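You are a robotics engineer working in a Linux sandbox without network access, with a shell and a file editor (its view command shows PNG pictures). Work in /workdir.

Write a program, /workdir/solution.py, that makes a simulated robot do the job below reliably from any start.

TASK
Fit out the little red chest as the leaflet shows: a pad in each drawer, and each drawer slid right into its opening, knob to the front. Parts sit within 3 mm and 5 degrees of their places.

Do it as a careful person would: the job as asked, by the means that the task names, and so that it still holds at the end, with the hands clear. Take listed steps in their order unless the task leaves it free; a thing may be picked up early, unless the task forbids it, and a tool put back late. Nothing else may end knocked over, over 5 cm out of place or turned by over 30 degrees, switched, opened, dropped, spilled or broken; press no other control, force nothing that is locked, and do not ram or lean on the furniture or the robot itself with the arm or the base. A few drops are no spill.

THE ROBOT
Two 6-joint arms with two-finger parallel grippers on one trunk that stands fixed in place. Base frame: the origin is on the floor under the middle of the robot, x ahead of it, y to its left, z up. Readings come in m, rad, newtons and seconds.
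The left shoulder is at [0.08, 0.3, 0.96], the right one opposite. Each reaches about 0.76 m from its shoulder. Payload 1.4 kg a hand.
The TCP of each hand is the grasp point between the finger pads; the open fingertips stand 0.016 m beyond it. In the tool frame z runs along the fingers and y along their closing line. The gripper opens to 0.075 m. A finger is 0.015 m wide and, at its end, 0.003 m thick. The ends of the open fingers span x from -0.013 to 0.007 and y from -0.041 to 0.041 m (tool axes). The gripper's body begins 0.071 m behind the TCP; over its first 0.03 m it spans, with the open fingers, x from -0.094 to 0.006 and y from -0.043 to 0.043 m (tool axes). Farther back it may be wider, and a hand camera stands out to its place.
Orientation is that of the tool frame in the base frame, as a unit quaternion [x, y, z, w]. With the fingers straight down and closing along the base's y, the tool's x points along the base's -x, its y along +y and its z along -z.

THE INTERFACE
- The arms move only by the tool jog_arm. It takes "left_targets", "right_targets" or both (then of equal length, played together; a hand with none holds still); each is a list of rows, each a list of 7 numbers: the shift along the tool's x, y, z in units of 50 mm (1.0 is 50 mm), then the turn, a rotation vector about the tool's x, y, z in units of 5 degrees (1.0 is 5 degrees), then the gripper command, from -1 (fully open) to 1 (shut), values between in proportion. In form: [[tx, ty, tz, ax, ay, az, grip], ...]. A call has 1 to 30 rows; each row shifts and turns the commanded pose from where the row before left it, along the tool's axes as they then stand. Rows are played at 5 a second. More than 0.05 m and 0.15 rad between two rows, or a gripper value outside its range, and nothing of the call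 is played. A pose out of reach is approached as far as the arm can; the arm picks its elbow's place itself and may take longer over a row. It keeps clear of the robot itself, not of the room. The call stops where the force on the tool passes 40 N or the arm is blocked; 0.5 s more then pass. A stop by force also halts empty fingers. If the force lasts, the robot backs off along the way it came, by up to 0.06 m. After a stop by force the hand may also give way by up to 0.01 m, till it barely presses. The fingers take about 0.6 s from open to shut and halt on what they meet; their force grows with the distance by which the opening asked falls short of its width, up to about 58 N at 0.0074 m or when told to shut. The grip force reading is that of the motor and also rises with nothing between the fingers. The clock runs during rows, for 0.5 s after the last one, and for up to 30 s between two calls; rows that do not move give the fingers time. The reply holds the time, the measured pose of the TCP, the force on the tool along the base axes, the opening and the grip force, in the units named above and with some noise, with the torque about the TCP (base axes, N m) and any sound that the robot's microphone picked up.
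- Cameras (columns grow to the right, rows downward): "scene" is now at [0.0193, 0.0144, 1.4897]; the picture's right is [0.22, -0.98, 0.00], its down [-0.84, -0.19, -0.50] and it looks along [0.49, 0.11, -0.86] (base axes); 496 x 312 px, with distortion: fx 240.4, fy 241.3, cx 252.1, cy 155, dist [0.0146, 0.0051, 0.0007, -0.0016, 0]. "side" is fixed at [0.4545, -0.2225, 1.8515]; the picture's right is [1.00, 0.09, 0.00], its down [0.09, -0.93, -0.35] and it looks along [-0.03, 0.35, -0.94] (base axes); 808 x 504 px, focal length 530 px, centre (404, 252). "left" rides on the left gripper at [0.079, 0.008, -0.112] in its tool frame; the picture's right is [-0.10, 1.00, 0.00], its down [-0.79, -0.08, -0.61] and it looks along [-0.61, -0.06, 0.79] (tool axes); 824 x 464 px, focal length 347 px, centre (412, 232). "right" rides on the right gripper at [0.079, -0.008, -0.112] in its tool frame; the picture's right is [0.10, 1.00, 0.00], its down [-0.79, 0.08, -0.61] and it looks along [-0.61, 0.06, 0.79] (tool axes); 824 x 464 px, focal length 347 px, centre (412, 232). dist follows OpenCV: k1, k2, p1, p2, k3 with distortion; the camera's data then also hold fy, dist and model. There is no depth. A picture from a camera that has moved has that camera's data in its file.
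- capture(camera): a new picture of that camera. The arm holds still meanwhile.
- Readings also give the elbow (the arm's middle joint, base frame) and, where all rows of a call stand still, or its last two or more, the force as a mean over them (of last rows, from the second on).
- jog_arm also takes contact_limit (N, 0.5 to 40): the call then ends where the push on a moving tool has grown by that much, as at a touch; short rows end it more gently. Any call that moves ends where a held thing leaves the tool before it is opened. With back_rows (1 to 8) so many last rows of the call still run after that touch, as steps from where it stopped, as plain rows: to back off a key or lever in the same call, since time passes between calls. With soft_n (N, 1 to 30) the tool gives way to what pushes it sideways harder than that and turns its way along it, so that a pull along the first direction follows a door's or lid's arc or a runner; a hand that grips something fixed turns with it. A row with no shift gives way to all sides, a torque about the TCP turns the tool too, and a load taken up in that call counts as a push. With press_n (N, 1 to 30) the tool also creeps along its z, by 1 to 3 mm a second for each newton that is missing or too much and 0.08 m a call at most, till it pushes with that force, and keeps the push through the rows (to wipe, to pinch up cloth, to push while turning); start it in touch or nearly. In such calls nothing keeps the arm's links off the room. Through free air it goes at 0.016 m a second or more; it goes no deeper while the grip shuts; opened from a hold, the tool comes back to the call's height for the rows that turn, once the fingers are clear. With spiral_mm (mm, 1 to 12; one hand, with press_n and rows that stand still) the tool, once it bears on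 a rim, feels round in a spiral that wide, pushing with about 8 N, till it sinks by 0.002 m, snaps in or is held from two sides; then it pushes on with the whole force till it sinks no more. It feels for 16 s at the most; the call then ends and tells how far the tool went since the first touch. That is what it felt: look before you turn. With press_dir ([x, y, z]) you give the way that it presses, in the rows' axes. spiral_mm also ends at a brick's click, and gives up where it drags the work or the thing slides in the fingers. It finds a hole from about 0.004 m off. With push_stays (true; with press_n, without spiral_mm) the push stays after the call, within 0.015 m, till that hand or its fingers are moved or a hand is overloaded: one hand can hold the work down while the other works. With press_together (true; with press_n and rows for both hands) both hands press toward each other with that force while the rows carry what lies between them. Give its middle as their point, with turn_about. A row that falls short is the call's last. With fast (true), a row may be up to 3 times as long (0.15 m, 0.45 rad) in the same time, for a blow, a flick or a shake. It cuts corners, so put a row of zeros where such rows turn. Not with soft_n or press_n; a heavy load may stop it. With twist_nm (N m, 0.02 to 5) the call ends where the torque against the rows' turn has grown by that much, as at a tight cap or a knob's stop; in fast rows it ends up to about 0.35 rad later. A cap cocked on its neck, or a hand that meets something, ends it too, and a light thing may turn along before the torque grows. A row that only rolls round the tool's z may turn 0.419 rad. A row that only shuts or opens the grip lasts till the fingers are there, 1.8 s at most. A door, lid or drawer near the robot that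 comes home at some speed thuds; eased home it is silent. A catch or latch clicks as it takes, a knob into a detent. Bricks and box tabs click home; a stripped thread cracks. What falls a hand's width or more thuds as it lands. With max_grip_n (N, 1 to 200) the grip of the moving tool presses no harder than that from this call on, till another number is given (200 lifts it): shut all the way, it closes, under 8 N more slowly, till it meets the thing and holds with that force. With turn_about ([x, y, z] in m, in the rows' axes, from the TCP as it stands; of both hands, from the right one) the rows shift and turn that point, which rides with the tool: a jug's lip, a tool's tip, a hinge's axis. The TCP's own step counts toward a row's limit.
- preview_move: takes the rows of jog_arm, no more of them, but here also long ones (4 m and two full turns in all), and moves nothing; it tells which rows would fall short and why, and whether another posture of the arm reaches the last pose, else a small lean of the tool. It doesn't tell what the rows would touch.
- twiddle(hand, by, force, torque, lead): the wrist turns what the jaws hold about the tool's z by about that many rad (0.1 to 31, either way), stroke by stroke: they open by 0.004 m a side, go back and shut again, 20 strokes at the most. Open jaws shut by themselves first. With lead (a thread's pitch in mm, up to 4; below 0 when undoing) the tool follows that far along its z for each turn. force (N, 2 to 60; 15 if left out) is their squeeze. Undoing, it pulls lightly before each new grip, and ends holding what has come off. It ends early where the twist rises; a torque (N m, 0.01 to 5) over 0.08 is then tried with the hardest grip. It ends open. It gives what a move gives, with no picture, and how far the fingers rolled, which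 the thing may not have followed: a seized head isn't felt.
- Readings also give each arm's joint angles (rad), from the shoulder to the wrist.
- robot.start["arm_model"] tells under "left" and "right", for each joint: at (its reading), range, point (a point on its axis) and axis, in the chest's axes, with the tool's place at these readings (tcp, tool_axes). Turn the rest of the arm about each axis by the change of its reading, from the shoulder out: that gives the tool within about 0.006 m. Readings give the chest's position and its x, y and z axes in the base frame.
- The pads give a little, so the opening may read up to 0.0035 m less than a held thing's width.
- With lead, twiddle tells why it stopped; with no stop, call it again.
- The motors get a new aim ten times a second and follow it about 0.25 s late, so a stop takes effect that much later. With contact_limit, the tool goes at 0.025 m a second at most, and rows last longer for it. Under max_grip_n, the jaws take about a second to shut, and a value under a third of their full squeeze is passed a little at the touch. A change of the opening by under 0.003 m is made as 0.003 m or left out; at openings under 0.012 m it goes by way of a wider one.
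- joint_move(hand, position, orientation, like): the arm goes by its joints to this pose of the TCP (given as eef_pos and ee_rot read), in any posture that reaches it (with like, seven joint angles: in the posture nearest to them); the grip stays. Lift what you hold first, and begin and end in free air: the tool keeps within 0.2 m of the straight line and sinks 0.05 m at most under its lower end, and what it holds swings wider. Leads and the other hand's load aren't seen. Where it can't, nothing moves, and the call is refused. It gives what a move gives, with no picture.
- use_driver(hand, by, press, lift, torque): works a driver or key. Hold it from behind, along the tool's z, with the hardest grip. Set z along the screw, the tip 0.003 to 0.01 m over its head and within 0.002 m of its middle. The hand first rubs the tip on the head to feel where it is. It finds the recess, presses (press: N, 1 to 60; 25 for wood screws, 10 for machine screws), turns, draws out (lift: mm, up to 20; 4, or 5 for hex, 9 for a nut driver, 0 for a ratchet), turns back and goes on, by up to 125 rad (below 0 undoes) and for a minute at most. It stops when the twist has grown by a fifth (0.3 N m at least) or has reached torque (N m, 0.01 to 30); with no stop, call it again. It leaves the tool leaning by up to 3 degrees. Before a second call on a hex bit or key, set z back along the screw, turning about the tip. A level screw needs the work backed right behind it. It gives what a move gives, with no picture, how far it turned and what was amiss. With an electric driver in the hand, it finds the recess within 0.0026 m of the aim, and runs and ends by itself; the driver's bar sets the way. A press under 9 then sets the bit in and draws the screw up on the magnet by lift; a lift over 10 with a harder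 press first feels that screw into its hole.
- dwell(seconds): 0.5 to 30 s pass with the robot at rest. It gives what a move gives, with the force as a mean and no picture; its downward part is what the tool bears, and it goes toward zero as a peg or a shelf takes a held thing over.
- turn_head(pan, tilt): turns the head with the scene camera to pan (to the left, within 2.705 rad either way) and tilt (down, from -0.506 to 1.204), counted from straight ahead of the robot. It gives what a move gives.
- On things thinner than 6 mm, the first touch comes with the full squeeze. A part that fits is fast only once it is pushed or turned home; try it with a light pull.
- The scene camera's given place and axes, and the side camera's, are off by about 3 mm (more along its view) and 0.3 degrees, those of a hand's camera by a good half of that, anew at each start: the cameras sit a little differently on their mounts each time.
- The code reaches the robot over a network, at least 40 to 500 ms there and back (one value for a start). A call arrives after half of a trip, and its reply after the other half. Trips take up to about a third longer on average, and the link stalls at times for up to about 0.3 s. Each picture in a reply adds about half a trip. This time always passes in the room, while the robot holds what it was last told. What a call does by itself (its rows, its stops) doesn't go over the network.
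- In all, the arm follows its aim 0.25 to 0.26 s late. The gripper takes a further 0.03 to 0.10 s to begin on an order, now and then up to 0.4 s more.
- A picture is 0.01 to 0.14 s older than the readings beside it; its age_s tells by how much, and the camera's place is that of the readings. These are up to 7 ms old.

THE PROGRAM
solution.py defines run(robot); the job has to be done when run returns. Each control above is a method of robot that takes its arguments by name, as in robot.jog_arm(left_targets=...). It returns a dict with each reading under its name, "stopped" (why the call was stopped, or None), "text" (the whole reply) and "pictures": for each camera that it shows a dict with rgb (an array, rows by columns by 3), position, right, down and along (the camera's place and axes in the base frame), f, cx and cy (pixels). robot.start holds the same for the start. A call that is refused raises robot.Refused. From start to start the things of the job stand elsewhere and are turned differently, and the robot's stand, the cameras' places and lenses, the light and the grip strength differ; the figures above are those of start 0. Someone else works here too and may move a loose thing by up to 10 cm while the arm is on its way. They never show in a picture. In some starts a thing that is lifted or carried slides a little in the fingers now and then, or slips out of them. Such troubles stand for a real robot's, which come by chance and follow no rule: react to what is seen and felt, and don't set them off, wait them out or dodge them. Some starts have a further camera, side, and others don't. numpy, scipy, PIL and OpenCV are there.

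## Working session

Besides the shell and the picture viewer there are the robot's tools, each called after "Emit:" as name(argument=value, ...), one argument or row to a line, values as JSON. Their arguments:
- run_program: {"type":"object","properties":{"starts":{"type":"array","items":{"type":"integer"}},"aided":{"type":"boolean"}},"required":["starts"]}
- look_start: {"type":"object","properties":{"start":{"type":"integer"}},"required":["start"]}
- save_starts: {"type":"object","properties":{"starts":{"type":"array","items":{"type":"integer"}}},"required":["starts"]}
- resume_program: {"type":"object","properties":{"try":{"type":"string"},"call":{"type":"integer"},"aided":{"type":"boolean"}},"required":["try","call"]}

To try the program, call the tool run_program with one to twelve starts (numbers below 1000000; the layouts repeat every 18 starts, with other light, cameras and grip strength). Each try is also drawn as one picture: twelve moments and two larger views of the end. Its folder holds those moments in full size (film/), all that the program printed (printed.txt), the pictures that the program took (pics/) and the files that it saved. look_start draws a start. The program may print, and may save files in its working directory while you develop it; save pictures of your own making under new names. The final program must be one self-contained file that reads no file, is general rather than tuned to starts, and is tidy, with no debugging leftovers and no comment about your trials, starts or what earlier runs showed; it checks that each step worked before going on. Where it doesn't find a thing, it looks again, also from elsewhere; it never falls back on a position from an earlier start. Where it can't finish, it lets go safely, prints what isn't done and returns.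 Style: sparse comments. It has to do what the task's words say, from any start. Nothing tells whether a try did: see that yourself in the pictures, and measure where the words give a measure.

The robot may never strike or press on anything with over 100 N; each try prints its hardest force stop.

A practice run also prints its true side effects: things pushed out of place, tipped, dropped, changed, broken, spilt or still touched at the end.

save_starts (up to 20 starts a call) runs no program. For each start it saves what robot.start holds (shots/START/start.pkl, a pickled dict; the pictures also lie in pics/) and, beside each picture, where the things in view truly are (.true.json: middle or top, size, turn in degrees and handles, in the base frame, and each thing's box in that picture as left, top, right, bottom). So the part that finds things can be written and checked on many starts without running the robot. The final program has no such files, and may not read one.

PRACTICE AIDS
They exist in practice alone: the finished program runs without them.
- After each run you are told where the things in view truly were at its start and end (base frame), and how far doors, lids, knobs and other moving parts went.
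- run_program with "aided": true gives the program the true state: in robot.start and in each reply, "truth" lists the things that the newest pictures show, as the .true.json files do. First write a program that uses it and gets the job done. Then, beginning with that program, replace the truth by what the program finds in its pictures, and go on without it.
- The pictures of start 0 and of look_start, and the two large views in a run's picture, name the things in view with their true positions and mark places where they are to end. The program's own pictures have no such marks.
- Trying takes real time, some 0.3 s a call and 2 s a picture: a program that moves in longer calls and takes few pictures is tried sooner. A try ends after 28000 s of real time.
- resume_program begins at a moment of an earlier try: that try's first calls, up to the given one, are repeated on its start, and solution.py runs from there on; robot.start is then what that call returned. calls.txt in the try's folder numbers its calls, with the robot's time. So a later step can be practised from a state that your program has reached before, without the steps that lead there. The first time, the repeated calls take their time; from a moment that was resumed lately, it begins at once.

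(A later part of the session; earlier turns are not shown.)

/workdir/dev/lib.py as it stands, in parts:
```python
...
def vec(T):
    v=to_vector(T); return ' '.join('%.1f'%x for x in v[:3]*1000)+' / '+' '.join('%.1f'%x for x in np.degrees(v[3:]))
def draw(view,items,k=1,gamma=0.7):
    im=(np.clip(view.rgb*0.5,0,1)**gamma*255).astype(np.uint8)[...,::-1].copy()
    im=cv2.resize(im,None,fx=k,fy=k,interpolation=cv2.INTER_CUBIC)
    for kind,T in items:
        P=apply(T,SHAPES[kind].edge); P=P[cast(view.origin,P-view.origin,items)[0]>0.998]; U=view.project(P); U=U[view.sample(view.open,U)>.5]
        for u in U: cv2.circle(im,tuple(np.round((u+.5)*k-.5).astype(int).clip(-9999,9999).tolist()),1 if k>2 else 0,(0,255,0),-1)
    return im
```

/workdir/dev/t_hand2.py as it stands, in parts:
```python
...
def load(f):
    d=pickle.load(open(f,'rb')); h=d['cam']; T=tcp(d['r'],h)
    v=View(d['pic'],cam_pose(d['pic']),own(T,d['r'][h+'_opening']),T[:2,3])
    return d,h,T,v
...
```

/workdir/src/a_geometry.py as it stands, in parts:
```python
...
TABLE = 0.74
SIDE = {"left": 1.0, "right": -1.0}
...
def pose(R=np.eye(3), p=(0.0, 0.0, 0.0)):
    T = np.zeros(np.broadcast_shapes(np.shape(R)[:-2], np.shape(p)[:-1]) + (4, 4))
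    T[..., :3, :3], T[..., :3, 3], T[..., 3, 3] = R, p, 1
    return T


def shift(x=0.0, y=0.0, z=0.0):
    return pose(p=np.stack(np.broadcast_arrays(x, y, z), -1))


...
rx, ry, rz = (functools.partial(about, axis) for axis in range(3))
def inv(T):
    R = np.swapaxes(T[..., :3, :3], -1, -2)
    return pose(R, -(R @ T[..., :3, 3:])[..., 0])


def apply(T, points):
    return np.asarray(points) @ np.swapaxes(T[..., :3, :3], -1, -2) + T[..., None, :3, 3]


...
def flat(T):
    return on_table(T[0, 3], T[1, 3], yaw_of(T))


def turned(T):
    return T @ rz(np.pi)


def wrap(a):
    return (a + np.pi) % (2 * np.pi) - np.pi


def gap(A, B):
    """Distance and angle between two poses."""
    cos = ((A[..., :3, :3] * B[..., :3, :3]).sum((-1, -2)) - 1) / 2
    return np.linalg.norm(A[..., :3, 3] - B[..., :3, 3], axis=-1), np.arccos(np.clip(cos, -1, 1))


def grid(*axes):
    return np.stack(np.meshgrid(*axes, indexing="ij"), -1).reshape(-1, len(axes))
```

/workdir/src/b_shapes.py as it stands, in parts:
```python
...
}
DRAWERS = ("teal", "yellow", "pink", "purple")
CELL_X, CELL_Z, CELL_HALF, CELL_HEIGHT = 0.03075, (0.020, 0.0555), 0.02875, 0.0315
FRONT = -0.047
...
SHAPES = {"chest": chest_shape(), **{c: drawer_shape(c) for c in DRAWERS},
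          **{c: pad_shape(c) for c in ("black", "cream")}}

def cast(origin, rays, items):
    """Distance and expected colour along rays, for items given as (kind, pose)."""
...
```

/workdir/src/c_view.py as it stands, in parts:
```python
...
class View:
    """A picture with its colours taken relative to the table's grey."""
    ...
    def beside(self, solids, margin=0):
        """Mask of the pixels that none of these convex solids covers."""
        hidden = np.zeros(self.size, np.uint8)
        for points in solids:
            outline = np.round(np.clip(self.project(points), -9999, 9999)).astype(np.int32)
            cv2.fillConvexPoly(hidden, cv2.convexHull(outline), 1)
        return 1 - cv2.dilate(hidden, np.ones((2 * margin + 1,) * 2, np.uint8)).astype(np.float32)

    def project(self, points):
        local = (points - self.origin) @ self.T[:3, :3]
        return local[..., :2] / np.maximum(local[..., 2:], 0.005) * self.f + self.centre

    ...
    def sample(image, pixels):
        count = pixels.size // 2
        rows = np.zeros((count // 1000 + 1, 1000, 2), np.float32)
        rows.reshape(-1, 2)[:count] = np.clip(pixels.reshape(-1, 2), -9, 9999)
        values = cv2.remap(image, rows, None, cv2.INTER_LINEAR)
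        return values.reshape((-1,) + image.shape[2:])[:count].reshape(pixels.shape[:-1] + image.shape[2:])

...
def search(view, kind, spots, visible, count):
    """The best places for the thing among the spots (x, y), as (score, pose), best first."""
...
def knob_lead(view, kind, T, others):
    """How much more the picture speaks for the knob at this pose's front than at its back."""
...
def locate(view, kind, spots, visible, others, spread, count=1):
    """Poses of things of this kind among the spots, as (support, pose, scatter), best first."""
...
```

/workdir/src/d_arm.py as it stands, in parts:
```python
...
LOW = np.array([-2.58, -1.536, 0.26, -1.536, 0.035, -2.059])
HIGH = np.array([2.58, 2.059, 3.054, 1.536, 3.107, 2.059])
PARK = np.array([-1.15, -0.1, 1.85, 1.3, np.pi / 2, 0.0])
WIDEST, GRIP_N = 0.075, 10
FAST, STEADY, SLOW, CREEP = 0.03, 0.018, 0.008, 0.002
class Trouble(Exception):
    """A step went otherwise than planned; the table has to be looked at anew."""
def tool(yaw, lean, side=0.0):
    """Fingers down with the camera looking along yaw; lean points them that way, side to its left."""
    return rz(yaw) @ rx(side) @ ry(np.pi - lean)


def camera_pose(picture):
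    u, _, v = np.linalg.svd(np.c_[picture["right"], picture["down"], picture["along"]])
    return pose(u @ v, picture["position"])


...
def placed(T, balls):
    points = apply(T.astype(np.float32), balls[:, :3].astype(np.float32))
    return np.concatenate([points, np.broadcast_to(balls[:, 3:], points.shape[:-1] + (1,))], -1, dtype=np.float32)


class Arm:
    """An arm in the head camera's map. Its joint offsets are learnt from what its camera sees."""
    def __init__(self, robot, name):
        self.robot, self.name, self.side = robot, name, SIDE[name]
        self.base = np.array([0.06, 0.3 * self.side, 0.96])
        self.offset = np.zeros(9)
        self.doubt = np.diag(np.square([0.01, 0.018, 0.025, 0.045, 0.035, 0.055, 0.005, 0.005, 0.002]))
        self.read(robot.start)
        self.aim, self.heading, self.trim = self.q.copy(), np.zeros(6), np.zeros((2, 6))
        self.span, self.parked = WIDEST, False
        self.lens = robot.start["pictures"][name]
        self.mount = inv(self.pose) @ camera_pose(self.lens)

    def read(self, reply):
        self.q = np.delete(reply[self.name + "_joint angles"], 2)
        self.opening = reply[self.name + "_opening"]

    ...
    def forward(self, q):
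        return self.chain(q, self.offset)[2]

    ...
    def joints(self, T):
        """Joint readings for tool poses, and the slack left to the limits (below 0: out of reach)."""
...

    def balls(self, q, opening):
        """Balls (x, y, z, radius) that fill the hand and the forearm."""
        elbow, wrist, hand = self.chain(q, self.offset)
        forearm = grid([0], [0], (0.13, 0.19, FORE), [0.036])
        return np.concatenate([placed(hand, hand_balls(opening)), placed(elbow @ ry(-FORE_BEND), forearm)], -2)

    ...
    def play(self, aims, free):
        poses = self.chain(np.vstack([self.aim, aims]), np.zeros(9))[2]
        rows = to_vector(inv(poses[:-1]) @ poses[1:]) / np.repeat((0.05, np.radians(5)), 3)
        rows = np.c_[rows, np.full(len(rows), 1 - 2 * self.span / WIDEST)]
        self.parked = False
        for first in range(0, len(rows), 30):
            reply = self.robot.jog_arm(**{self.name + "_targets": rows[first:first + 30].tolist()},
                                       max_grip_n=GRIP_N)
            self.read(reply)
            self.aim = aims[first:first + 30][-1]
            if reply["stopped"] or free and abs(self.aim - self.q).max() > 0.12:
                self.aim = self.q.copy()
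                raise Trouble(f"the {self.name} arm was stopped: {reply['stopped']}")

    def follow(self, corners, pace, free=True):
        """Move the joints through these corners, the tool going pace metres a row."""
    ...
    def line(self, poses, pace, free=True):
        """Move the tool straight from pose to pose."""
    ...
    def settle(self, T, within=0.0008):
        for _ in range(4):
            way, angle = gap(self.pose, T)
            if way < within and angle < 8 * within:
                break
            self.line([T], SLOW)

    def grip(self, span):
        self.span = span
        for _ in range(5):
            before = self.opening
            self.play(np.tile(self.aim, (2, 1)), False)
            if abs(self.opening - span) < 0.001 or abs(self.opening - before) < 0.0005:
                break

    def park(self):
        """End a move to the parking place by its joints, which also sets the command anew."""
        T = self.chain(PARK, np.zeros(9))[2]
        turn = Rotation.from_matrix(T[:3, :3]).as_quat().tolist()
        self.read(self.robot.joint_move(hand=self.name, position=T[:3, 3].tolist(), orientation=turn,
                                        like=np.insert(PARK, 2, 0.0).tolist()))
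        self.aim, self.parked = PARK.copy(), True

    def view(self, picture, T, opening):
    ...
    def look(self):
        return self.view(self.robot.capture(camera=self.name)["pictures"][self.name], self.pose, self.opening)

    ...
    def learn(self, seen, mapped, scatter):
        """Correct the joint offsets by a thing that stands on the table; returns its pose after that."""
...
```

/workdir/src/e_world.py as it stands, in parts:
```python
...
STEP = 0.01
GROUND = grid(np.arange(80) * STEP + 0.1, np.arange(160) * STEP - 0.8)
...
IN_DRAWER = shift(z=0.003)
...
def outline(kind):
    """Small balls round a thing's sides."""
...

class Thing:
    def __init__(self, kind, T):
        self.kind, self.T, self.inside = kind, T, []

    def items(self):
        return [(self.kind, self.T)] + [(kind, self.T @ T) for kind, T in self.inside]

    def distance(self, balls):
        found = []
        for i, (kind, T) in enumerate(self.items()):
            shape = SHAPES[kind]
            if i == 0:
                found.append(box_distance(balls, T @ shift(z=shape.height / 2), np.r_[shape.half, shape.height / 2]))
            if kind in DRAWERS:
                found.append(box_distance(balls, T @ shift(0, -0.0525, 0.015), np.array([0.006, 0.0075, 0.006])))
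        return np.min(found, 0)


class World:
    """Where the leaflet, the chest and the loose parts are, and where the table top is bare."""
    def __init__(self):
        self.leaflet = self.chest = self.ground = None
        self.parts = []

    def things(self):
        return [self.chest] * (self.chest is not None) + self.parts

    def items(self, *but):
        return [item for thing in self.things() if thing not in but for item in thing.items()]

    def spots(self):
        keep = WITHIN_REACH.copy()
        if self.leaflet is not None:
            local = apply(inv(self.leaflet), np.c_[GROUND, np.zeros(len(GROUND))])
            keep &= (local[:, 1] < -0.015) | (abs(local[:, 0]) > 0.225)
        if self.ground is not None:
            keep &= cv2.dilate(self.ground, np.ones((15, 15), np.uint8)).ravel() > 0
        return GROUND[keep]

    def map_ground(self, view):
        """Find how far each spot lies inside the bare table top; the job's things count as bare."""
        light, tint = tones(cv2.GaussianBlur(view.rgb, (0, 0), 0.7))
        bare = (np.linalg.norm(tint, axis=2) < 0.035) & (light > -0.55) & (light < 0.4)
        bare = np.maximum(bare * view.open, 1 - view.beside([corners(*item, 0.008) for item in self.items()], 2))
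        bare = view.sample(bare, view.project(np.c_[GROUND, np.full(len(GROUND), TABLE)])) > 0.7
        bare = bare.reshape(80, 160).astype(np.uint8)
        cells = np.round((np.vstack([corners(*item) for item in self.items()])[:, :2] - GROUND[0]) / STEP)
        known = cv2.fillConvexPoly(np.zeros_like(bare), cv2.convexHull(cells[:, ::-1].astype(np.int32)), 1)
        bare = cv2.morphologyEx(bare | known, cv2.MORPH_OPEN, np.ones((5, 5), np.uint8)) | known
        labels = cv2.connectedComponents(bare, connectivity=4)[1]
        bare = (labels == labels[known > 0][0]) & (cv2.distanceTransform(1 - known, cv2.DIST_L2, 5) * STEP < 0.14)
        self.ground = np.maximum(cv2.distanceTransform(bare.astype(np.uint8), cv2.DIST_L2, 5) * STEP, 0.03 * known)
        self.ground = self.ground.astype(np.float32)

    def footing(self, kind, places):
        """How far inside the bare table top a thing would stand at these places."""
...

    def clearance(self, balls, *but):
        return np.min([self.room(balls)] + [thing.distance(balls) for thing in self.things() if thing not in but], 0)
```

View /workdir/dev/a.png

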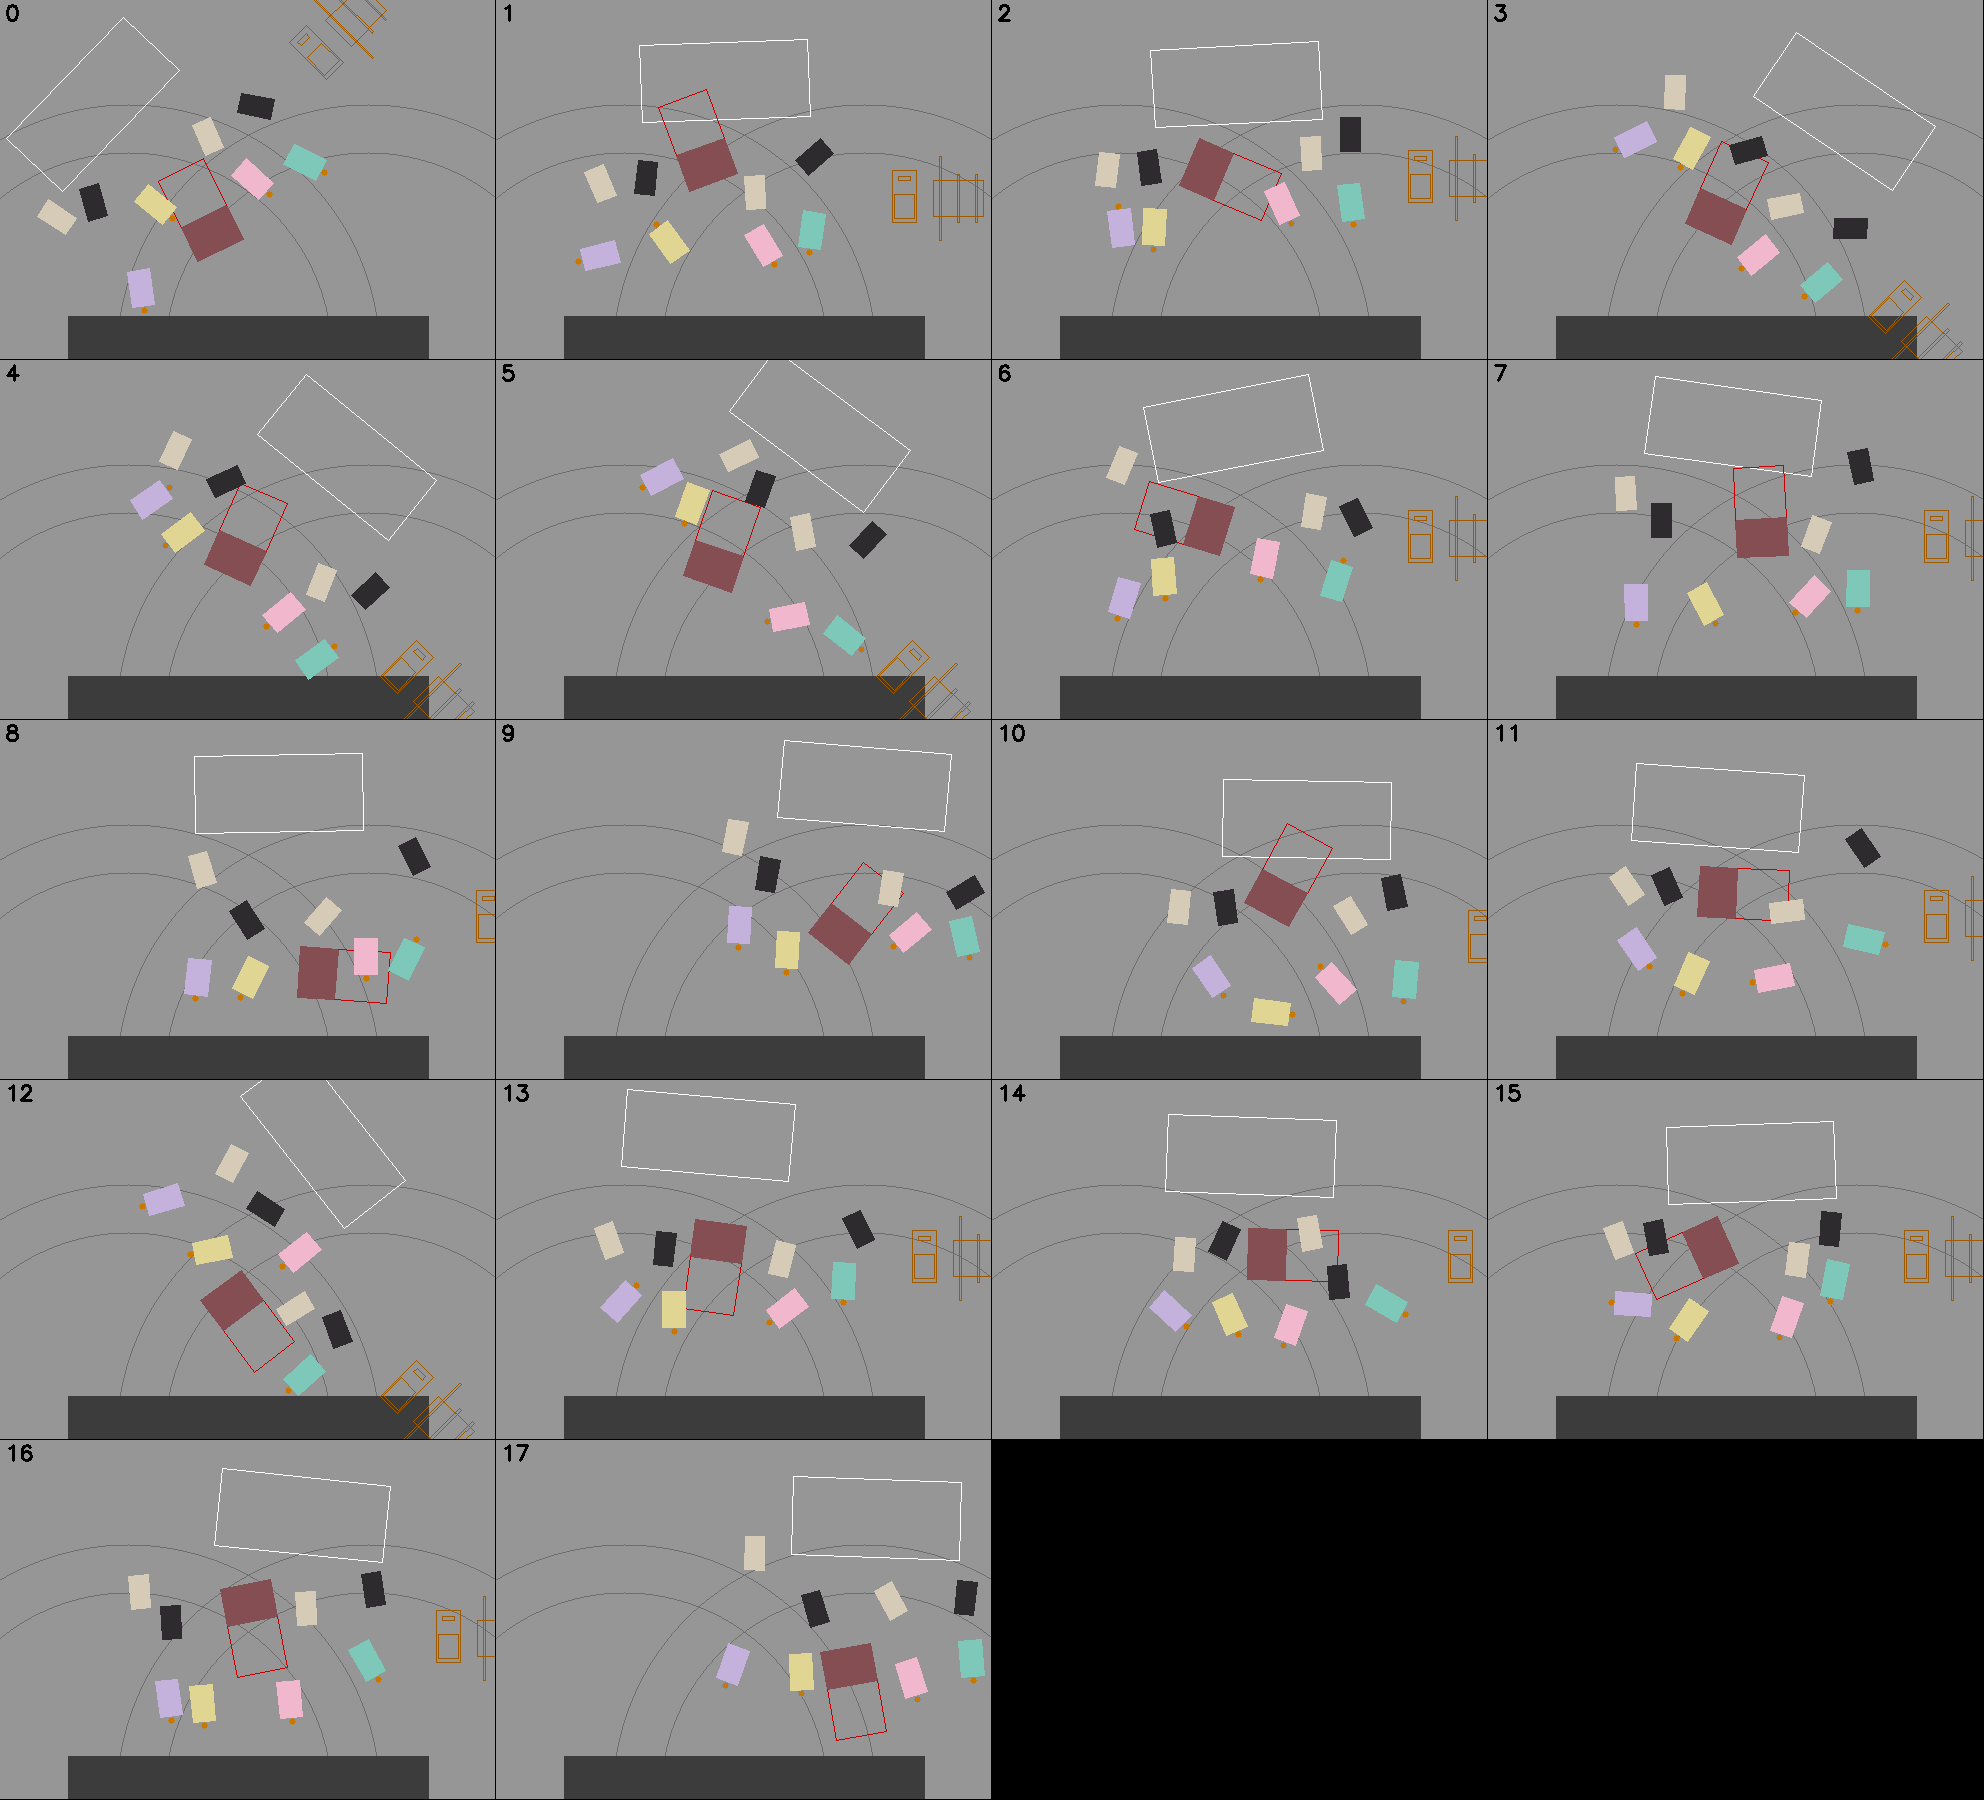

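```bash
cd /workdir; cat solution.py; python - <<'E'
import pickle
d=pickle.load(open('runs/007_start13/shot02_chest.pkl','rb'))
print(d['truth'][:2]); print({k:v for k,v in d['pic'].items() if k!='rgb'}); print(d['r'].keys())
E
head -12 runs/007_start13/calls.txt | cut -c1-200
```

```text
import sys
sys.path.insert(0,'/workdir/dev')
from mot import *
def run(robot):
    b=Bot(robot); log=[]; rng=np.random.default_rng(0)
    for h in SIGN: jgo(b,h,PARK)
    for h in SIGN:
        s=SIGN[h]
        for p,yaw,lean in (((0.3,0.3*s,0.89),0,0),((0.45,0.1*s,0.89),-0.9*s,0.5),((0.58,0.35*s,0.89),0,0.5)):
            T=pose(tool(yaw,lean),p); q0=ik(h,T)
            b.r=robot.joint_move(hand=h,position=list(p),orientation=Rot.from_matrix(T[:3,:3]).as_quat().tolist(),like=np.insert(q0,2,0).tolist()); b.cmd[h]=T
            log.append((h,1,q0,np.delete(b.r[h+'_joint angles'],2),ik(h,b.at(h)),b.r['clock'],b.r['text'] if len(log)<1 else ''))
            q=q0.copy()
            for i in range(22):
                q=q0+np.clip(q-q0+rng.normal(size=6)*(0.012 if i%4 else 0.04),-0.05,0.05); jgo(b,h,q)
                log.append((h,0,q,np.delete(b.r[h+'_joint angles'],2),ik(h,b.at(h)),b.r['clock'],b.r['text'] if len(log)<2 else ''))
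        jgo(b,h,PARK)
    pickle.dump(log,open('log.pkl','wb'))
[{'name': 'drawer chest case', 'centre': [0.547, 0.065, 0.785], 'size': [0.127, 0.094, 0.091], 'yaw': -98.0, 'tilt': 0, 'foot_top_z': [0.74, 0.831]}, {'name': 'card drawer', 'centre': [0.442, -0.248, 0.755], 'size': [0.056, 0.105, 0.03], 'yaw': -92.0, 'tilt': 0, 'foot_top_z': [0.74, 0.77]}]
{'position': array([0.3094, 0.1026, 0.9056]), 'right': array([0.2291, 0.9725, 0.0419]), 'down': array([ 0.3763, -0.1282,  0.9175]), 'along': array([ 0.8977, -0.1944, -0.3954]), 'f': 346.7, 'cx': 412.0, 'cy': 232.0, 'age_s': 0.042}
dict_keys(['stopped', 'text', 'clock', 'left_eef_pos', 'left_ee_rot', 'left_force', 'left_torque', 'left_opening', 'left_finger_force', 'left_joint angles', 'left_elbow', 'right_eef_pos', 'right_ee_rot', 'right_force', 'right_torque', 'right_opening', 'right_finger_force', 'right_joint angles', 'right_elbow', "left joints allow a turn about the tool's z of", 'chest position', 'chest axes', 'head pan, tilt', 'truth'])
1 2.4 s jog_arm
2 5.3 s jog_arm
3 6.4 s turn_head
4 6.5 s capture
5 10.4 s jog_arm
6 11.4 s jog_arm
7 11.4 s capture
8 12.4 s jog_arm
9 13.7 s jog_arm
10 14.5 s jog_arm
11 14.5 s capture
12 15.3 s jog_arm
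```

```bash
cd /workdir; python - <<'E'
import re
p='src/e_world.py'; s=open(p).read()
s=s.replace('''class Thing:
    def __init__(self, kind, T):
        self.kind, self.T, self.inside = kind, T, []
''','''class Thing:
    """A thing of the job; T is None while it is held or its place is unknown."""

    def __init__(self, kind, T=None):
        self.kind, self.T, self.last, self.inside = kind, T, None, []

    def lose(self):
        self.last, self.T = self.T, None
''')
s=s.replace('''        self.leaflet = self.chest = self.ground = None
        self.parts = []

    def things(self):
        return [self.chest] * (self.chest is not None) + self.parts

    def items(self, *but):
        return [item for thing in self.things() if thing not in but for item in thing.items()]
''','''        self.leaflet = self.ground = None
        self.chest = Thing("chest")
        self.parts = [Thing(kind) for kind in DRAWERS + PADS]

    def things(self, *but):
        return [thing for thing in [self.chest] + self.parts if thing.T is not None and thing not in but]

    def missing(self):
        return [thing for thing in [self.chest] + self.parts if thing.T is None]

    def items(self, *but):
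        return [item for thing in self.things(*but) for item in thing.items()]
''')
s=s.replace('''[thing.distance(balls) for thing in self.things() if thing not in but], 0)''','''[thing.distance(balls) for thing in self.things(*but)], 0)''')
open(p,'w').write(s)
p='src/b_shapes.py'; s=open(p).read()
s=s.replace('''DRAWERS = ("teal", "yellow", "pink", "purple")
''','''# The leaflet's order: lower left, lower right, upper left, upper right.
DRAWERS = ("teal", "yellow", "pink", "purple")
PADS = ("black", "black", "cream", "cream")
''')
s=s.replace('''for c in ("black", "cream")}}''','''for c in PADS}}''')
open(p,'w').write(s)
p='src/d_arm.py'; s=open(p).read()
s=s.replace('''        self.span, self.parked = WIDEST, False
''','''        self.span, self.parked, self.load, self.held = WIDEST, False, None, None
''')
s=s.replace('''        self.mount = inv(self.pose) @ camera_pose(self.lens)
''','''        tcp = pose(Rotation.from_quat(robot.start[name + "_ee_rot"]).as_matrix(), robot.start[name + "_eef_pos"])
        self.mount = inv(self.pose) @ camera_pose(self.lens)
''') if 0 else s
open(p,'w').write(s)
p='src/a_geometry.py'; s=open(p).read()
s=s.replace('''def wrap(a):''','''def raised(T, height):
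    return shift(z=height) @ T


def facing(T, like):
    return turned(T) if T[:3, 1] @ like[:3, 1] < 0 else T


def wrap(a):''')
s=s.rstrip('\n')+'\n'
open(p,'w').write(s)
E
cat > src/f_observer.py <<'E'


# ---------------------------------------------------------------- getting about and looking

HEAD = ((0.0, 1.05), (0.55, 1.0), (-0.55, 1.0), (0.0, 0.8))


class Observer:
    """Keeps the map of the table, and moves the hands through it."""

    def __init__(self, robot):
        self.robot, self.world = robot, World()
        self.arms = [Arm(robot, name) for name in SIDE]

    def space(self, arm, q):
        """Clearance of the arm and its load at each row of joint readings."""
        balls = arm.balls(q, arm.opening)
        if arm.load:
            balls = np.concatenate([balls, placed(arm.forward(q) @ arm.held, outline(arm.load.kind))], -2)
        return np.minimum(self.world.clearance(balls), self.world.headroom(balls))

    def travel(self, arm, goal):
        """Take the arm to these joint readings by a clear way, with its load kept low."""
        for other in self.arms:
            if other is not arm:
                self.park(other)
        ends = np.array([arm.q, goal])
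        routes = []
        for height in TABLE + np.array([0.0, 0.06, 0.08, 0.11, 0.14, 0.19, 0.26, 0.34]):
            high = arm.forward(ends)
            first, last = arm.nearest(raised(high, np.maximum(height - high[:, 2, 3], 0)))
            middle = arm.forward((first + last) / 2)
            outward = (middle[:3, 3] - arm.base) * (1, 1, 0)
            for share in (0, -0.12, -0.25, -0.4, 0.12, 0.25):
                routes.append([arm.q, first, arm.nearest(pose(p=share * outward) @ middle), last, goal])
        routes = np.array(routes)
        q = np.concatenate([np.linspace(routes[:, i], routes[:, i + 1], n, axis=1)
                            for i, n in enumerate((6, 20, 20, 6))], 1)
        space = np.array([self.space(arm, row) for row in q])
        poses = arm.forward(q)
        way, angle = gap(poses[:, :-1], poses[:, 1:])
        toll = 1 + (np.maximum(0.028 - space, 0) / 0.003) ** 2 + 20 * bool(arm.load) * (poses[..., 2, 3] - TABLE)
        cost = ((way + 0.05 * angle) * toll[:, 1:]).sum(1)
        cost[space.min(1) < min(0.006, space[0, 0] - 0.002, space[0, -1] - 0.002)] = np.inf
        if cost.min() == np.inf:
            raise Trouble(f"no clear way for the {arm.name} arm")
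        _, first, middle, last, _ = routes[cost.argmin()]
        for corners in ([first], [middle, last], [goal]):
            if abs(corners[-1] - arm.q).max() > 0.02:
                arm.follow(corners, STEADY if arm.load else FAST)

    def park(self, arm):
        if not arm.parked:
            arm.parked = True
            self.travel(arm, PARK)
            arm.park()

    def head_view(self, pan, tilt):
        self.robot.turn_head(pan=pan, tilt=tilt)
        picture = self.robot.capture(camera="scene")["pictures"]["scene"]
        return View(picture, camera_pose(picture), [BEAM], (0.45, 0))

    def in_view(self, view, thing):
        """The share of the thing's top that the picture can show."""
        shape = SHAPES[thing.kind]
        points = apply(thing.T, grid(*np.linspace(-shape.half, shape.half, 5).T, [shape.height]))
        clear = cast(view.origin, points - view.origin, self.world.items(thing))[0] > 1
        return np.mean(clear * view.sample(view.open, view.project(points)))

    def find(self, view, thing, spread):
        world = self.world
        solids = [corners(other.kind, other.T) for other in world.things()]
        if world.leaflet is not None and thing is not world.chest:
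            solids.append(corners("leaflet", world.leaflet))
        for _, T, _ in locate(view, thing.kind, world.spots(), view.open * view.beside(solids), world.items(), spread):
            lead = knob_lead(view, thing.kind, T, world.items()) if thing.kind in DRAWERS else 0
            T = facing(T, thing.last) if abs(lead) < 0.15 and thing.last is not None else turned(T) if lead < 0 else T
            thing.T = flat(T)

    def survey(self):
        world = self.world
        for arm in self.arms:
            self.park(arm)
        for angles in HEAD:
            view = self.head_view(*angles)
            if world.leaflet is None:
                spots = grid(np.arange(0.4, 1.0, 0.025), np.arange(-0.6, 0.6, 0.025))
                world.leaflet = next((T for score, T in search(view, "leaflet", spots, view.open, 2)
                                      if score > 0.45), None)
            for thing in world.missing():
                self.find(view, thing, LEVEL)
            if angles == HEAD[0]:
                world.map_ground(view)
            if not world.missing():
                return

    def vantage(self, arm, near, points, hidden_by):
        """Move to a place by the tool pose near, from which the camera sees most of these points."""
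        yaw = np.arctan2(-near[0, 1], near[1, 1])
        back, aside, up, lean = grid(np.arange(-0.04, 0.13, 0.02), (0, -0.04, 0.04, -0.08, 0.08),
                                     (0.02, 0.04, 0.06, 0.09, 0.13), (0, -0.25, 0.25)).T
        poses = pose(p=(rz(yaw) @ shift(-back, aside, up))[:, :3, 3]) @ near @ ry(-lean)
        q, slack = arm.joints(poses)
        window = arm.window(round(arm.opening, 2))
        local = apply(inv(poses), points)
        shown = window.sample(window.open, window.project(local))
        cost = 1.5 * np.linalg.norm(local.mean(1) - window.origin, axis=1) + 0.25 * abs(lean)
        cost += 1.2 * gap(poses, near)[0]
        best = np.argsort(cost - shown.mean(1) + 9 * (slack < 0.03))[:120]
        best = best[(slack[best] > 0.03) & (self.space(arm, q[best]) > 0.014)][:60]
        if not len(best):
            raise Trouble(f"no place for the {arm.name} hand to look from")
        for i in best:
            eye = (poses[i] @ arm.mount)[:3, 3]
            items = hidden_by + ([(arm.load.kind, poses[i] @ arm.held)] if arm.load else [])
            cost[i] -= np.mean(shown[i] * (cast(eye, points - eye, items)[0] > 0.99))
        self.travel(arm, q[best[cost[best].argmin()]])

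    def measure(self, arm, view, thing):
        """Set the thing's pose, and the arm's offsets, by this picture from the hand."""
        others = self.world.items(thing) + thing.items()[1:]
        if arm.load:
            others.append((arm.load.kind, arm.pose @ arm.held))
        spots = thing.T[:2, 3] + grid(*[np.linspace(-0.04, 0.04, 11)] * 2)
        starts = [thing.T] + [facing(T, thing.T) for _, T in search(view, thing.kind, spots, view.open, 2)]
        T, support, scatter = max((fit(view, thing.kind, T, others) for T in starts), key=lambda f: f[1])
        if support < 0.25:
            raise Trouble(f"the {thing.kind} part isn't where it was")
        thing.T = arm.learn(T, flat(thing.T), scatter)

    def inspect(self, arm, thing, near):
        self.vantage(arm, near, apply(thing.T, SHAPES[thing.kind].edge[::9]), self.world.items(thing))
        view = arm.look()
        self.measure(arm, view, thing)
        return view
E
python - <<'E'
p='/workdir/src/d_arm.py'; s=open(p).read()
s=s.replace('''    def balls(self, q, opening):''','''    def nearest(self, T):
        return np.clip(self.joints(T)[0], LOW + 0.04, HIGH - 0.04)

    def balls(self, q, opening):''')
s=s.replace('''        self.parked = False
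        for first in range''','''        for first in range''')
s=s.replace('''        self.aim, self.parked = PARK.copy(), True
''','''        self.aim = PARK.copy()
''')
s=s.replace('''        self.span, self.parked, self.load, self.held = WIDEST, False, None, None
''','''        self.span, self.load, self.held = WIDEST, None, None
''')
open(p,'w').write(s)
p='/workdir/src/e_world.py'; s=open(p).read()
s=s.replace('''    def clearance(self, balls, *but):''','''    def headroom(self, balls):
        """Height of each row of balls over the table, or over what may lie beyond its bare part."""
        height = balls[..., 2] - balls[..., 3] - TABLE
        if self.ground is not None:
            cells = (balls[..., :2] - GROUND[0]) / STEP
            height = height - 0.05 * (1 - View.sample(self.bare, cells[..., ::-1]))
        return height.min(-1)

    def clearance(self, balls, *but):''')
s=s.replace('''        self.ground = self.ground.astype(np.float32)
''','''        self.ground = self.ground.astype(np.float32)
        self.bare = cv2.dilate(np.float32(self.ground > 0), np.ones((7, 7), np.uint8))
''')
s=s.replace("self.leaflet = self.ground = None","self.leaflet = self.ground = self.bare = None")
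s=s.replace("cv2.dilate(self.ground, np.ones((15, 15), np.uint8)).ravel() > 0","cv2.dilate(self.bare, np.ones((9, 9), np.uint8)).ravel() > 0")
open(p,'w').write(s)
p='/workdir/src/f_observer.py'; s=open(p).read()
s=s.replace('''        for other in self.arms:
            if other is not arm:
                self.park(other)
        ends =''','''        if self.busy not in (None, arm):
            self.park(self.busy)
        self.busy = arm
        ends =''')
s=s.replace('''        if not arm.parked:
            arm.parked = True
            self.travel(arm, PARK)
            arm.park()
''','''        self.travel(arm, PARK)
        arm.park()
        self.busy = None
''')
s=s.replace('''        for arm in self.arms:
            self.park(arm)
        for angles''','''        if self.busy:
            self.park(self.busy)
        for angles''')
s=s.replace('''        self.arms = [Arm(robot, name) for name in SIDE]
''','''        self.arms, self.busy = [Arm(robot, name) for name in SIDE], None
''')
open(p,'w').write(s)
E
cat > dev/harness.py <<'E'
from lib import *
import lib
LOG=open('log.txt','w') if os.getcwd()!='/workdir/dev' else sys.stdout
def log(*a): print(*a,file=LOG,flush=True)
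class Spy:
    def __init__(s,robot): s.r=robot; s.start=robot.start; s.Refused=robot.Refused; s.n=0; s.last=robot.start; s.truth=None; s.k=0
    def __getattr__(s,name):
        def call(**k):
            s.n+=1
            r=getattr(s.r,name)(**k)
            if name=='capture': s.truth=r.get('truth'); s.pic=r['pictures'][k['camera']]
            else: s.last=r
            if r.get('stopped'): log('  STOP',s.n,name,r['stopped'])
            return r
        return call
    def tell(s,*names):
        for t in s.truth or []:
            if any(n in t['name'] for n in names): log('     true',t['name'],t['centre'],t['yaw'],t['tilt'],t['foot_top_z'])
    def near(s,T,r=0.08):
        for t in s.truth or []:
            if np.hypot(*(np.array(t['centre'][:2])-T[:2,3]))<r: log('     true',t['name'],t['centre'],t['yaw'],t['tilt'],t['foot_top_z'])
def snap(spy,view,items,tag):
    spy.k+=1
    cv2.imwrite(f'v{spy.k:03d}_{tag}.jpg',draw(view,items),[1,92])
_fit=lib.fit
def fit(view,kind,start,others=(),spread=ROUGH):
    r=_fit(view,kind,start,others,spread)
    if view.size[0]>400: log('      fit',kind,'%.2f'%r[1],'moved',vec(inv(start)@r[0]),'sd',np.round(r[2]*1000,1))
    return r
lib.fit=fit
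E
cat > solution.py <<'E'
import sys
sys.path.insert(0,'/workdir/dev')
from harness import *
def grasp_pose(kind,end,lean,along):
    tip=0.008 if kind in DRAWERS else 0.010
    return shift(0,along-end*(0.010*np.sin(lean)+0.003*np.cos(lean)),tip+0.016*np.cos(lean)+0.003*abs(np.sin(lean)))@tool(end*np.pi/2,lean)
def run(robot):
    spy=Spy(robot); o=Observer(spy); w=o.world
    for a in o.arms: o.park(a)
    o.survey()
    for t in w.things(): log(t.kind,vec(t.T))
    arm=o.arms[1]
    drawer=w.parts[0]; pad=min([p for p in w.parts if p.kind=='black'],key=lambda p:p.T[1,3])
    def pick(thing,G):
        v=o.inspect(arm,thing,thing.T@G); snap(spy,v,w.items(),'insp'); log('measured',thing.kind,vec(thing.T),arm.offset*1000); spy.near(thing.T)
        at=thing.T@G
        o.travel(arm,arm.joints(raised(at,0.04))[0]); log(' over',vec(inv(raised(at,0.04))@arm.pose))
        v=arm.look(); o.measure(arm,v,thing); snap(spy,v,w.items(),'over'); log('measured',thing.kind,vec(thing.T),arm.offset*1000)
        at=thing.T@G
        arm.line([raised(at,0.02),at],SLOW); log(' at',vec(inv(at)@arm.pose)); arm.settle(at); log(' at',vec(inv(at)@arm.pose))
        arm.grip(0.0); log(' grip',arm.opening,spy.last['right_finger_force'],vec(inv(at)@arm.pose))
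        arm.load,arm.held=thing,inv(arm.pose)@thing.T; thing.lose()
        arm.line([raised(arm.pose,0.04)],SLOW); log(' grip',arm.opening,spy.last['right_finger_force'])
        v=arm.look(); T=fit(v,thing.kind,arm.pose@arm.held,w.items())[0]; arm.held=inv(arm.pose)@T; snap(spy,v,[(thing.kind,T)],'held'); spy.near(T)
    end=1 if pad.T[0,1]>0 else -1
    G=grasp_pose('black',end,0.26,0); pick(pad,G)
    # hover
    goal=drawer.T@IN_DRAWER; goal=facing(goal,arm.pose@arm.held)
    v=o.inspect(arm,drawer,raised(goal,0.027)@inv(arm.held)); T=fit(v,'black',arm.pose@arm.held,w.items(),NEAR)[0]; arm.held=inv(arm.pose)@T
    snap(spy,v,w.items()+[('black',T)],'dr'); log('measured',vec(drawer.T),arm.offset*1000); spy.near(drawer.T)
    D=facing(drawer.T,arm.pose@arm.held)@rz(0 if end>0 else np.pi); F=rz(0 if end>0 else np.pi)
    sx,sy=1,1
    def at(inx,iny,depth,roll,pitch):
        c=np.array([sx*0.0245,sy*0.0415,0])
        return D@shift(sx*(0.025-inx),sy*(0.042-iny),0.030-depth)@rx(-sy*pitch)@ry(sx*roll)@shift(*-c)@F@inv(arm.held)
    def check(tag):
        v=arm.look(); P=fit(v,'black',arm.pose@arm.held,w.items(),NEAR)[0]; Dn=fit(v,drawer.kind,drawer.T,[('black',P)],NEAR)[0]
        snap(spy,v,[('black',P),(drawer.kind,Dn)],tag); log(tag,spy.n,'pad in drawer',vec(inv(Dn)@facing(P,Dn)),'force',spy.last['right_force']); spy.near(drawer.T)
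    ro,pi=np.radians((13,12))
    o.travel(arm,arm.joints(at(0.005,0.008,-0.015,ro,pi))[0]); arm.settle(at(0.005,0.008,-0.015,ro,pi)); check('above')
    arm.line([at(0.005,0.008,0.006,ro,pi)],SLOW); arm.settle(at(0.005,0.008,0.006,ro,pi)); check('corner')
    arm.line([at(-0.001,-0.002,0.006,ro,pi)],CREEP,False); check('swept')
    arm.line([at(-0.002,-0.0035,0.006,0,pi)],CREEP,False); check('unrolled')
    arm.line([at(-0.002,-0.0045,0.006,0,0)],CREEP,False); check('level')
    arm.line([at(-0.001,-0.003,0.009,0,0)],CREEP,False); check('down')
    arm.grip(0.062); arm.line([raised(arm.pose,0.04)],SLOW); v=arm.look(); snap(spy,v,[],'free'); spy.near(drawer.T)
E
cd dev; python -c "import harness"
```

```text
(no output)
```

Emit:
run_program(
  starts=[13],
  aided=true,
)

```text
start 13: the program ran to its end; ended at 64 s after 47 calls; force stops 0; side effects: none; picture: runs/009_start13/film.png
truly, at the start (base frame, m): drawer chest case middle [0.547, 0.065, 0.785], turned -98.0 degrees; card drawer middle [0.442, -0.248, 0.755], turned -92.0 degrees; brooch pad middle [0.529, 0.199, 0.751], turned 84.0 degrees; card drawer middle [0.37, 0.176, 0.755], turned -90.0 degrees; brooch pad middle [0.578, -0.286, 0.751], turned -64.0 degrees; card drawer middle [0.375, -0.101, 0.755], turned -142.0 degrees; ring pad middle [0.55, 0.339, 0.751], turned -70.0 degrees; card drawer middle [0.403, 0.303, 0.755], turned 48.0 degrees; ring pad middle [0.503, -0.094, 0.751], turned -104.0 degrees; movement cover middle [0.485, -0.45, 0.756], turned 0.0 degrees; parts rest middle [0.51, -0.45, 0.747], turned 0.0 degrees
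truly, at the end (base frame, m): drawer chest case middle [0.547, 0.065, 0.785], turned -98.0 degrees; card drawer middle [0.448, -0.248, 0.755], turned -92.0 degrees; brooch pad middle [0.529, 0.199, 0.751], turned 84.0 degrees; card drawer middle [0.37, 0.176, 0.755], turned -90.0 degrees; brooch pad middle [0.456, -0.249, 0.754], turned -92.0 degrees; card drawer middle [0.375, -0.101, 0.755], turned -142.0 degrees; ring pad middle [0.55, 0.339, 0.751], turned -70.0 degrees; card drawer middle [0.403, 0.303, 0.755], turned 48.0 degrees; ring pad middle [0.503, -0.094, 0.751], turned -104.0 degrees; movement cover middle [0.485, -0.45, 0.756], turned 0.0 degrees; parts rest middle [0.51, -0.45, 0.747], turned 0.0 degrees; wing knob middle [0.555, -0.45, 0.759], turned -90.0 degrees; long divider middle [0.505, -0.54, 0.761], turned 0.0 degrees; short divider middle [0.505, -0.585, 0.761], turned 0.0 degrees; divider rack middle [0.505, -0.585, 0.748], turned -90.0 degrees; short divider middle [0.505, -0.63, 0.761], turned 0.0 degrees
```

```bash
cd /workdir/runs/009_start13; cat log.txt; ls; cat > /workdir/dev/sheet2.py <<'E'
import sys,glob,cv2,numpy as np
# sheet2.py cols scale crop(x0,y0,x1,y1 or -) files...
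cols=int(sys.argv[1]); k=float(sys.argv[2]); crop=None if sys.argv[3]=='-' else list(map(int,sys.argv[3].split(',')))
ims=[]
for f in sys.argv[4:]:
    im=cv2.imread(f)
    if crop: im=im[crop[1]:crop[3],crop[0]:crop[2]]
    im=cv2.resize(im,None,fx=k,fy=k,interpolation=cv2.INTER_AREA if k<1 else cv2.INTER_CUBIC)
    if im.shape!=(ims or [im])[0].shape: im=cv2.resize(im,ims[0].shape[1::-1])
    cv2.putText(im,f.split('/')[-1][:-4],(3,14),0,0.45,(0,255,255),1); ims.append(im)
while len(ims)%cols: ims.append(ims[0]*0)
cv2.imwrite('/workdir/dev/a.png',np.vstack([np.hstack(ims[i:i+cols]) for i in range(0,len(ims),cols)]))
E
python /workdir/dev/sheet2.py 4 0.8 150,0,750,464 v*.jpg
```

```text
chest 548.6 57.5 740.0 / 0.0 0.0 81.8
teal 448.4 -257.0 740.0 / -0.0 -0.0 -92.3
yellow 377.3 169.0 740.0 / 0.0 0.0 -88.8
pink 379.5 -114.9 740.0 / -0.0 -0.0 -142.4
purple 398.4 300.3 740.0 / 0.0 0.0 47.1
black 531.3 191.9 740.0 / 0.0 0.0 84.0
black 580.0 -296.0 740.0 / 0.0 0.0 116.3
cream 506.4 -102.2 740.0 / 0.0 0.0 76.3
cream 553.0 334.0 740.0 / 0.0 0.0 109.6
      fit black 0.52 moved 7.0 -9.0 2.3 / -2.8 1.4 -0.8 sd [ 0.2  0.5  0.6  8.6 17.8  5. ]
      fit black 0.52 moved -0.2 -3.3 2.2 / -2.8 1.4 -1.3 sd [ 0.2  0.5  0.6  8.6 17.7  5. ]
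      fit black 0.21 moved -1.5 4.6 -0.3 / 0.1 0.1 1.2 sd [ 1.3  1.   2.9 28.6 15.5 13.7]
measured black 579.2 -294.6 740.1 / -1.8 -0.7 116.0 [ -7.3    2.63   3.11  23.74   1.79 -16.52   2.15  -3.59   0.08]
     true brooch pad [0.578, -0.286, 0.751] -64.0 0 [0.74, 0.762]
 over 20.4 6.8 24.2 / -1.9 3.9 0.3
      fit black 0.30 moved 8.0 2.2 -10.2 / 1.2 0.5 0.1 sd [ 0.3  1.2  0.9 25.9 36.5  7.9]
      fit black 0.56 moved 1.7 -10.1 -10.3 / 0.7 0.2 0.0 sd [ 0.2  0.5  0.5  7.6 17.6  5.2]
      fit black 0.12 moved 1.6 -0.4 1.2 / 1.3 0.5 -10.1 sd [ 0.9  0.8  1.6 36.7 16.8 22.5]
measured black 572.3 -294.0 736.7 / -0.8 -0.1 116.0 [ -8.43   3.01 -22.06  28.43  -1.38 -16.     4.32  -4.24   0.92]
 at -3.3 -0.9 -3.7 / 0.4 -1.0 -0.1
 at -1.2 -1.1 -1.9 / 0.2 0.0 -0.1
 grip 0.034 6.4 -1.9 -2.3 -0.5 / 0.2 -0.3 -0.1
 grip 0.034 5.9
      fit black 0.32 moved 4.3 -8.9 12.9 / -0.1 0.7 -1.1 sd [ 0.5  1.2  1.  11.2 22.1 11.7]
     true brooch pad [0.577, -0.281, 0.79] -64.0 0 [0.779, 0.801]
      fit teal 0.78 moved -6.3 8.4 7.3 / 2.7 0.3 -0.0 sd [0.2 0.3 0.3 3.5 5.2 3.3]
      fit teal 0.78 moved -3.1 1.4 7.3 / 2.7 0.4 2.2 sd [0.2 0.3 0.3 3.5 5.2 3.3]
      fit teal 0.30 moved 1.0 -0.3 1.9 / 0.6 -2.4 1.1 sd [1.  0.4 1.6 8.3 9.8 6.1]
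      fit black 0.09 moved -0.0 -2.2 1.9 / 0.7 0.1 0.2 sd [ 1.7  2.1  1.7 18.  22.2 25. ]
measured 450.2 -255.5 742.2 / 0.7 -0.4 -92.3 [-10.17  -5.93   3.25  45.52 -11.6  -17.3   11.51  -5.83  -0.89]
     true card drawer [0.442, -0.248, 0.755] -92.0 0 [0.74, 0.77]
     true brooch pad [0.443, -0.18, 0.79] -90.0 1 [0.778, 0.802]
      fit black 0.32 moved 0.0 2.5 -1.7 / -0.5 -0.0 -0.2 sd [ 0.4  1.   0.9  9.9 18.  10.6]
      fit teal 0.71 moved 3.4 1.4 2.2 / 0.9 0.6 -0.2 sd [ 0.1  0.3  0.9 10.   7.1  4.9]
above 32 pad in drawer -8.1 -8.5 56.1 / -12.3 12.4 -1.5 force [4.0, 0.4, -2.4]
     true card drawer [0.442, -0.248, 0.755] -92.0 0 [0.74, 0.77]
     true brooch pad [0.444, -0.249, 0.803] -93.0 16 [0.78, 0.826]
      fit black 0.23 moved 0.0 2.5 -1.7 / -0.5 0.0 -0.3 sd [ 0.4  1.5  1.2 12.1 19.6 11.4]
      fit teal 0.35 moved 0.8 2.2 -0.8 / 0.6 0.5 0.0 sd [ 0.3  0.5  1.4 12.3 18.4  9.9]
corner 36 pad in drawer -5.3 -9.6 38.0 / -12.0 12.3 -1.8 force [4.7, 0.6, -1.2]
     true card drawer [0.442, -0.248, 0.755] -92.0 0 [0.74, 0.77]
     true brooch pad [0.445, -0.25, 0.782] -94.0 16 [0.759, 0.804]
      fit black 0.27 moved 0.4 2.6 -1.6 / -0.5 0.0 0.1 sd [ 0.9  1.   0.9 10.  20.1 22.5]
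      fit teal 0.57 moved 4.2 2.8 0.9 / 0.7 0.1 0.2 sd [ 0.3  0.3  0.9  8.9 10.3  6. ]
swept 38 pad in drawer -3.3 -1.7 36.0 / -12.5 12.8 -1.6 force [-3.0, 1.6, 0.9]
     true card drawer [0.443, -0.249, 0.755] -91.0 0 [0.74, 0.77]
     true brooch pad [0.453, -0.255, 0.782] -94.0 16 [0.759, 0.805]
      fit black 0.24 moved -0.0 2.6 -1.7 / -0.4 0.0 0.1 sd [ 2.6  1.1  0.9 10.  20.1 23.4]
      fit teal 0.60 moved 2.7 5.7 0.8 / 0.7 0.2 0.5 sd [ 0.4  0.3  0.9  9.7 15.   8.6]
unrolled 40 pad in drawer 0.0 -2.8 30.6 / -12.4 -0.1 -0.5 force [-1.3, -0.2, 0.3]
     true card drawer [0.446, -0.25, 0.755] -91.0 0 [0.74, 0.77]
     true brooch pad [0.455, -0.257, 0.779] -91.0 10 [0.761, 0.797]
      fit black 0.23 moved -0.1 2.5 -2.4 / -0.3 -0.0 0.1 sd [ 2.4  1.2  1.  10.3 20.3 23.9]
      fit teal 0.13 moved 2.4 1.0 -0.4 / -0.0 -0.0 0.7 sd [ 0.7  1.3  1.1 23.1 23.4 21.4]
level 42 pad in drawer 0.8 3.6 32.2 / 0.2 0.3 -0.6 force [1.6, 0.5, 4.1]
     true card drawer [0.448, -0.25, 0.755] -91.0 0 [0.74, 0.77]
     true brooch pad [0.456, -0.258, 0.78] -91.0 2 [0.768, 0.793]
      fit black 0.23 moved -0.0 2.6 -2.4 / -0.2 0.0 0.1 sd [ 2.4  1.2  1.  10.3 20.3 24. ]
      fit teal 0.57 moved 2.2 6.7 -0.9 / 0.5 0.1 0.6 sd [ 0.5  0.5  1.  16.6 13.7 11.9]
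down 44 pad in drawer 0.6 -1.5 31.7 / 0.2 -0.5 -0.5 force [-2.2, 0.4, 8.3]
     true card drawer [0.448, -0.25, 0.755] -91.0 0 [0.74, 0.77]
     true brooch pad [0.456, -0.257, 0.78] -91.0 3 [0.767, 0.793]
     true card drawer [0.448, -0.248, 0.755] -92.0 0 [0.74, 0.77]
     true brooch pad [0.456, -0.249, 0.754] -92.0 0 [0.743, 0.765]
calls.txt
film
film.png
log.txt
pics
printed.txt
solution.py
v001_insp.jpg
v002_over.jpg
v003_held.jpg
v004_dr.jpg
v005_above.jpg
v006_corner.jpg
v007_swept.jpg
v008_unrolled.jpg
v009_level.jpg
v010_down.jpg
v011_free.jpg
```

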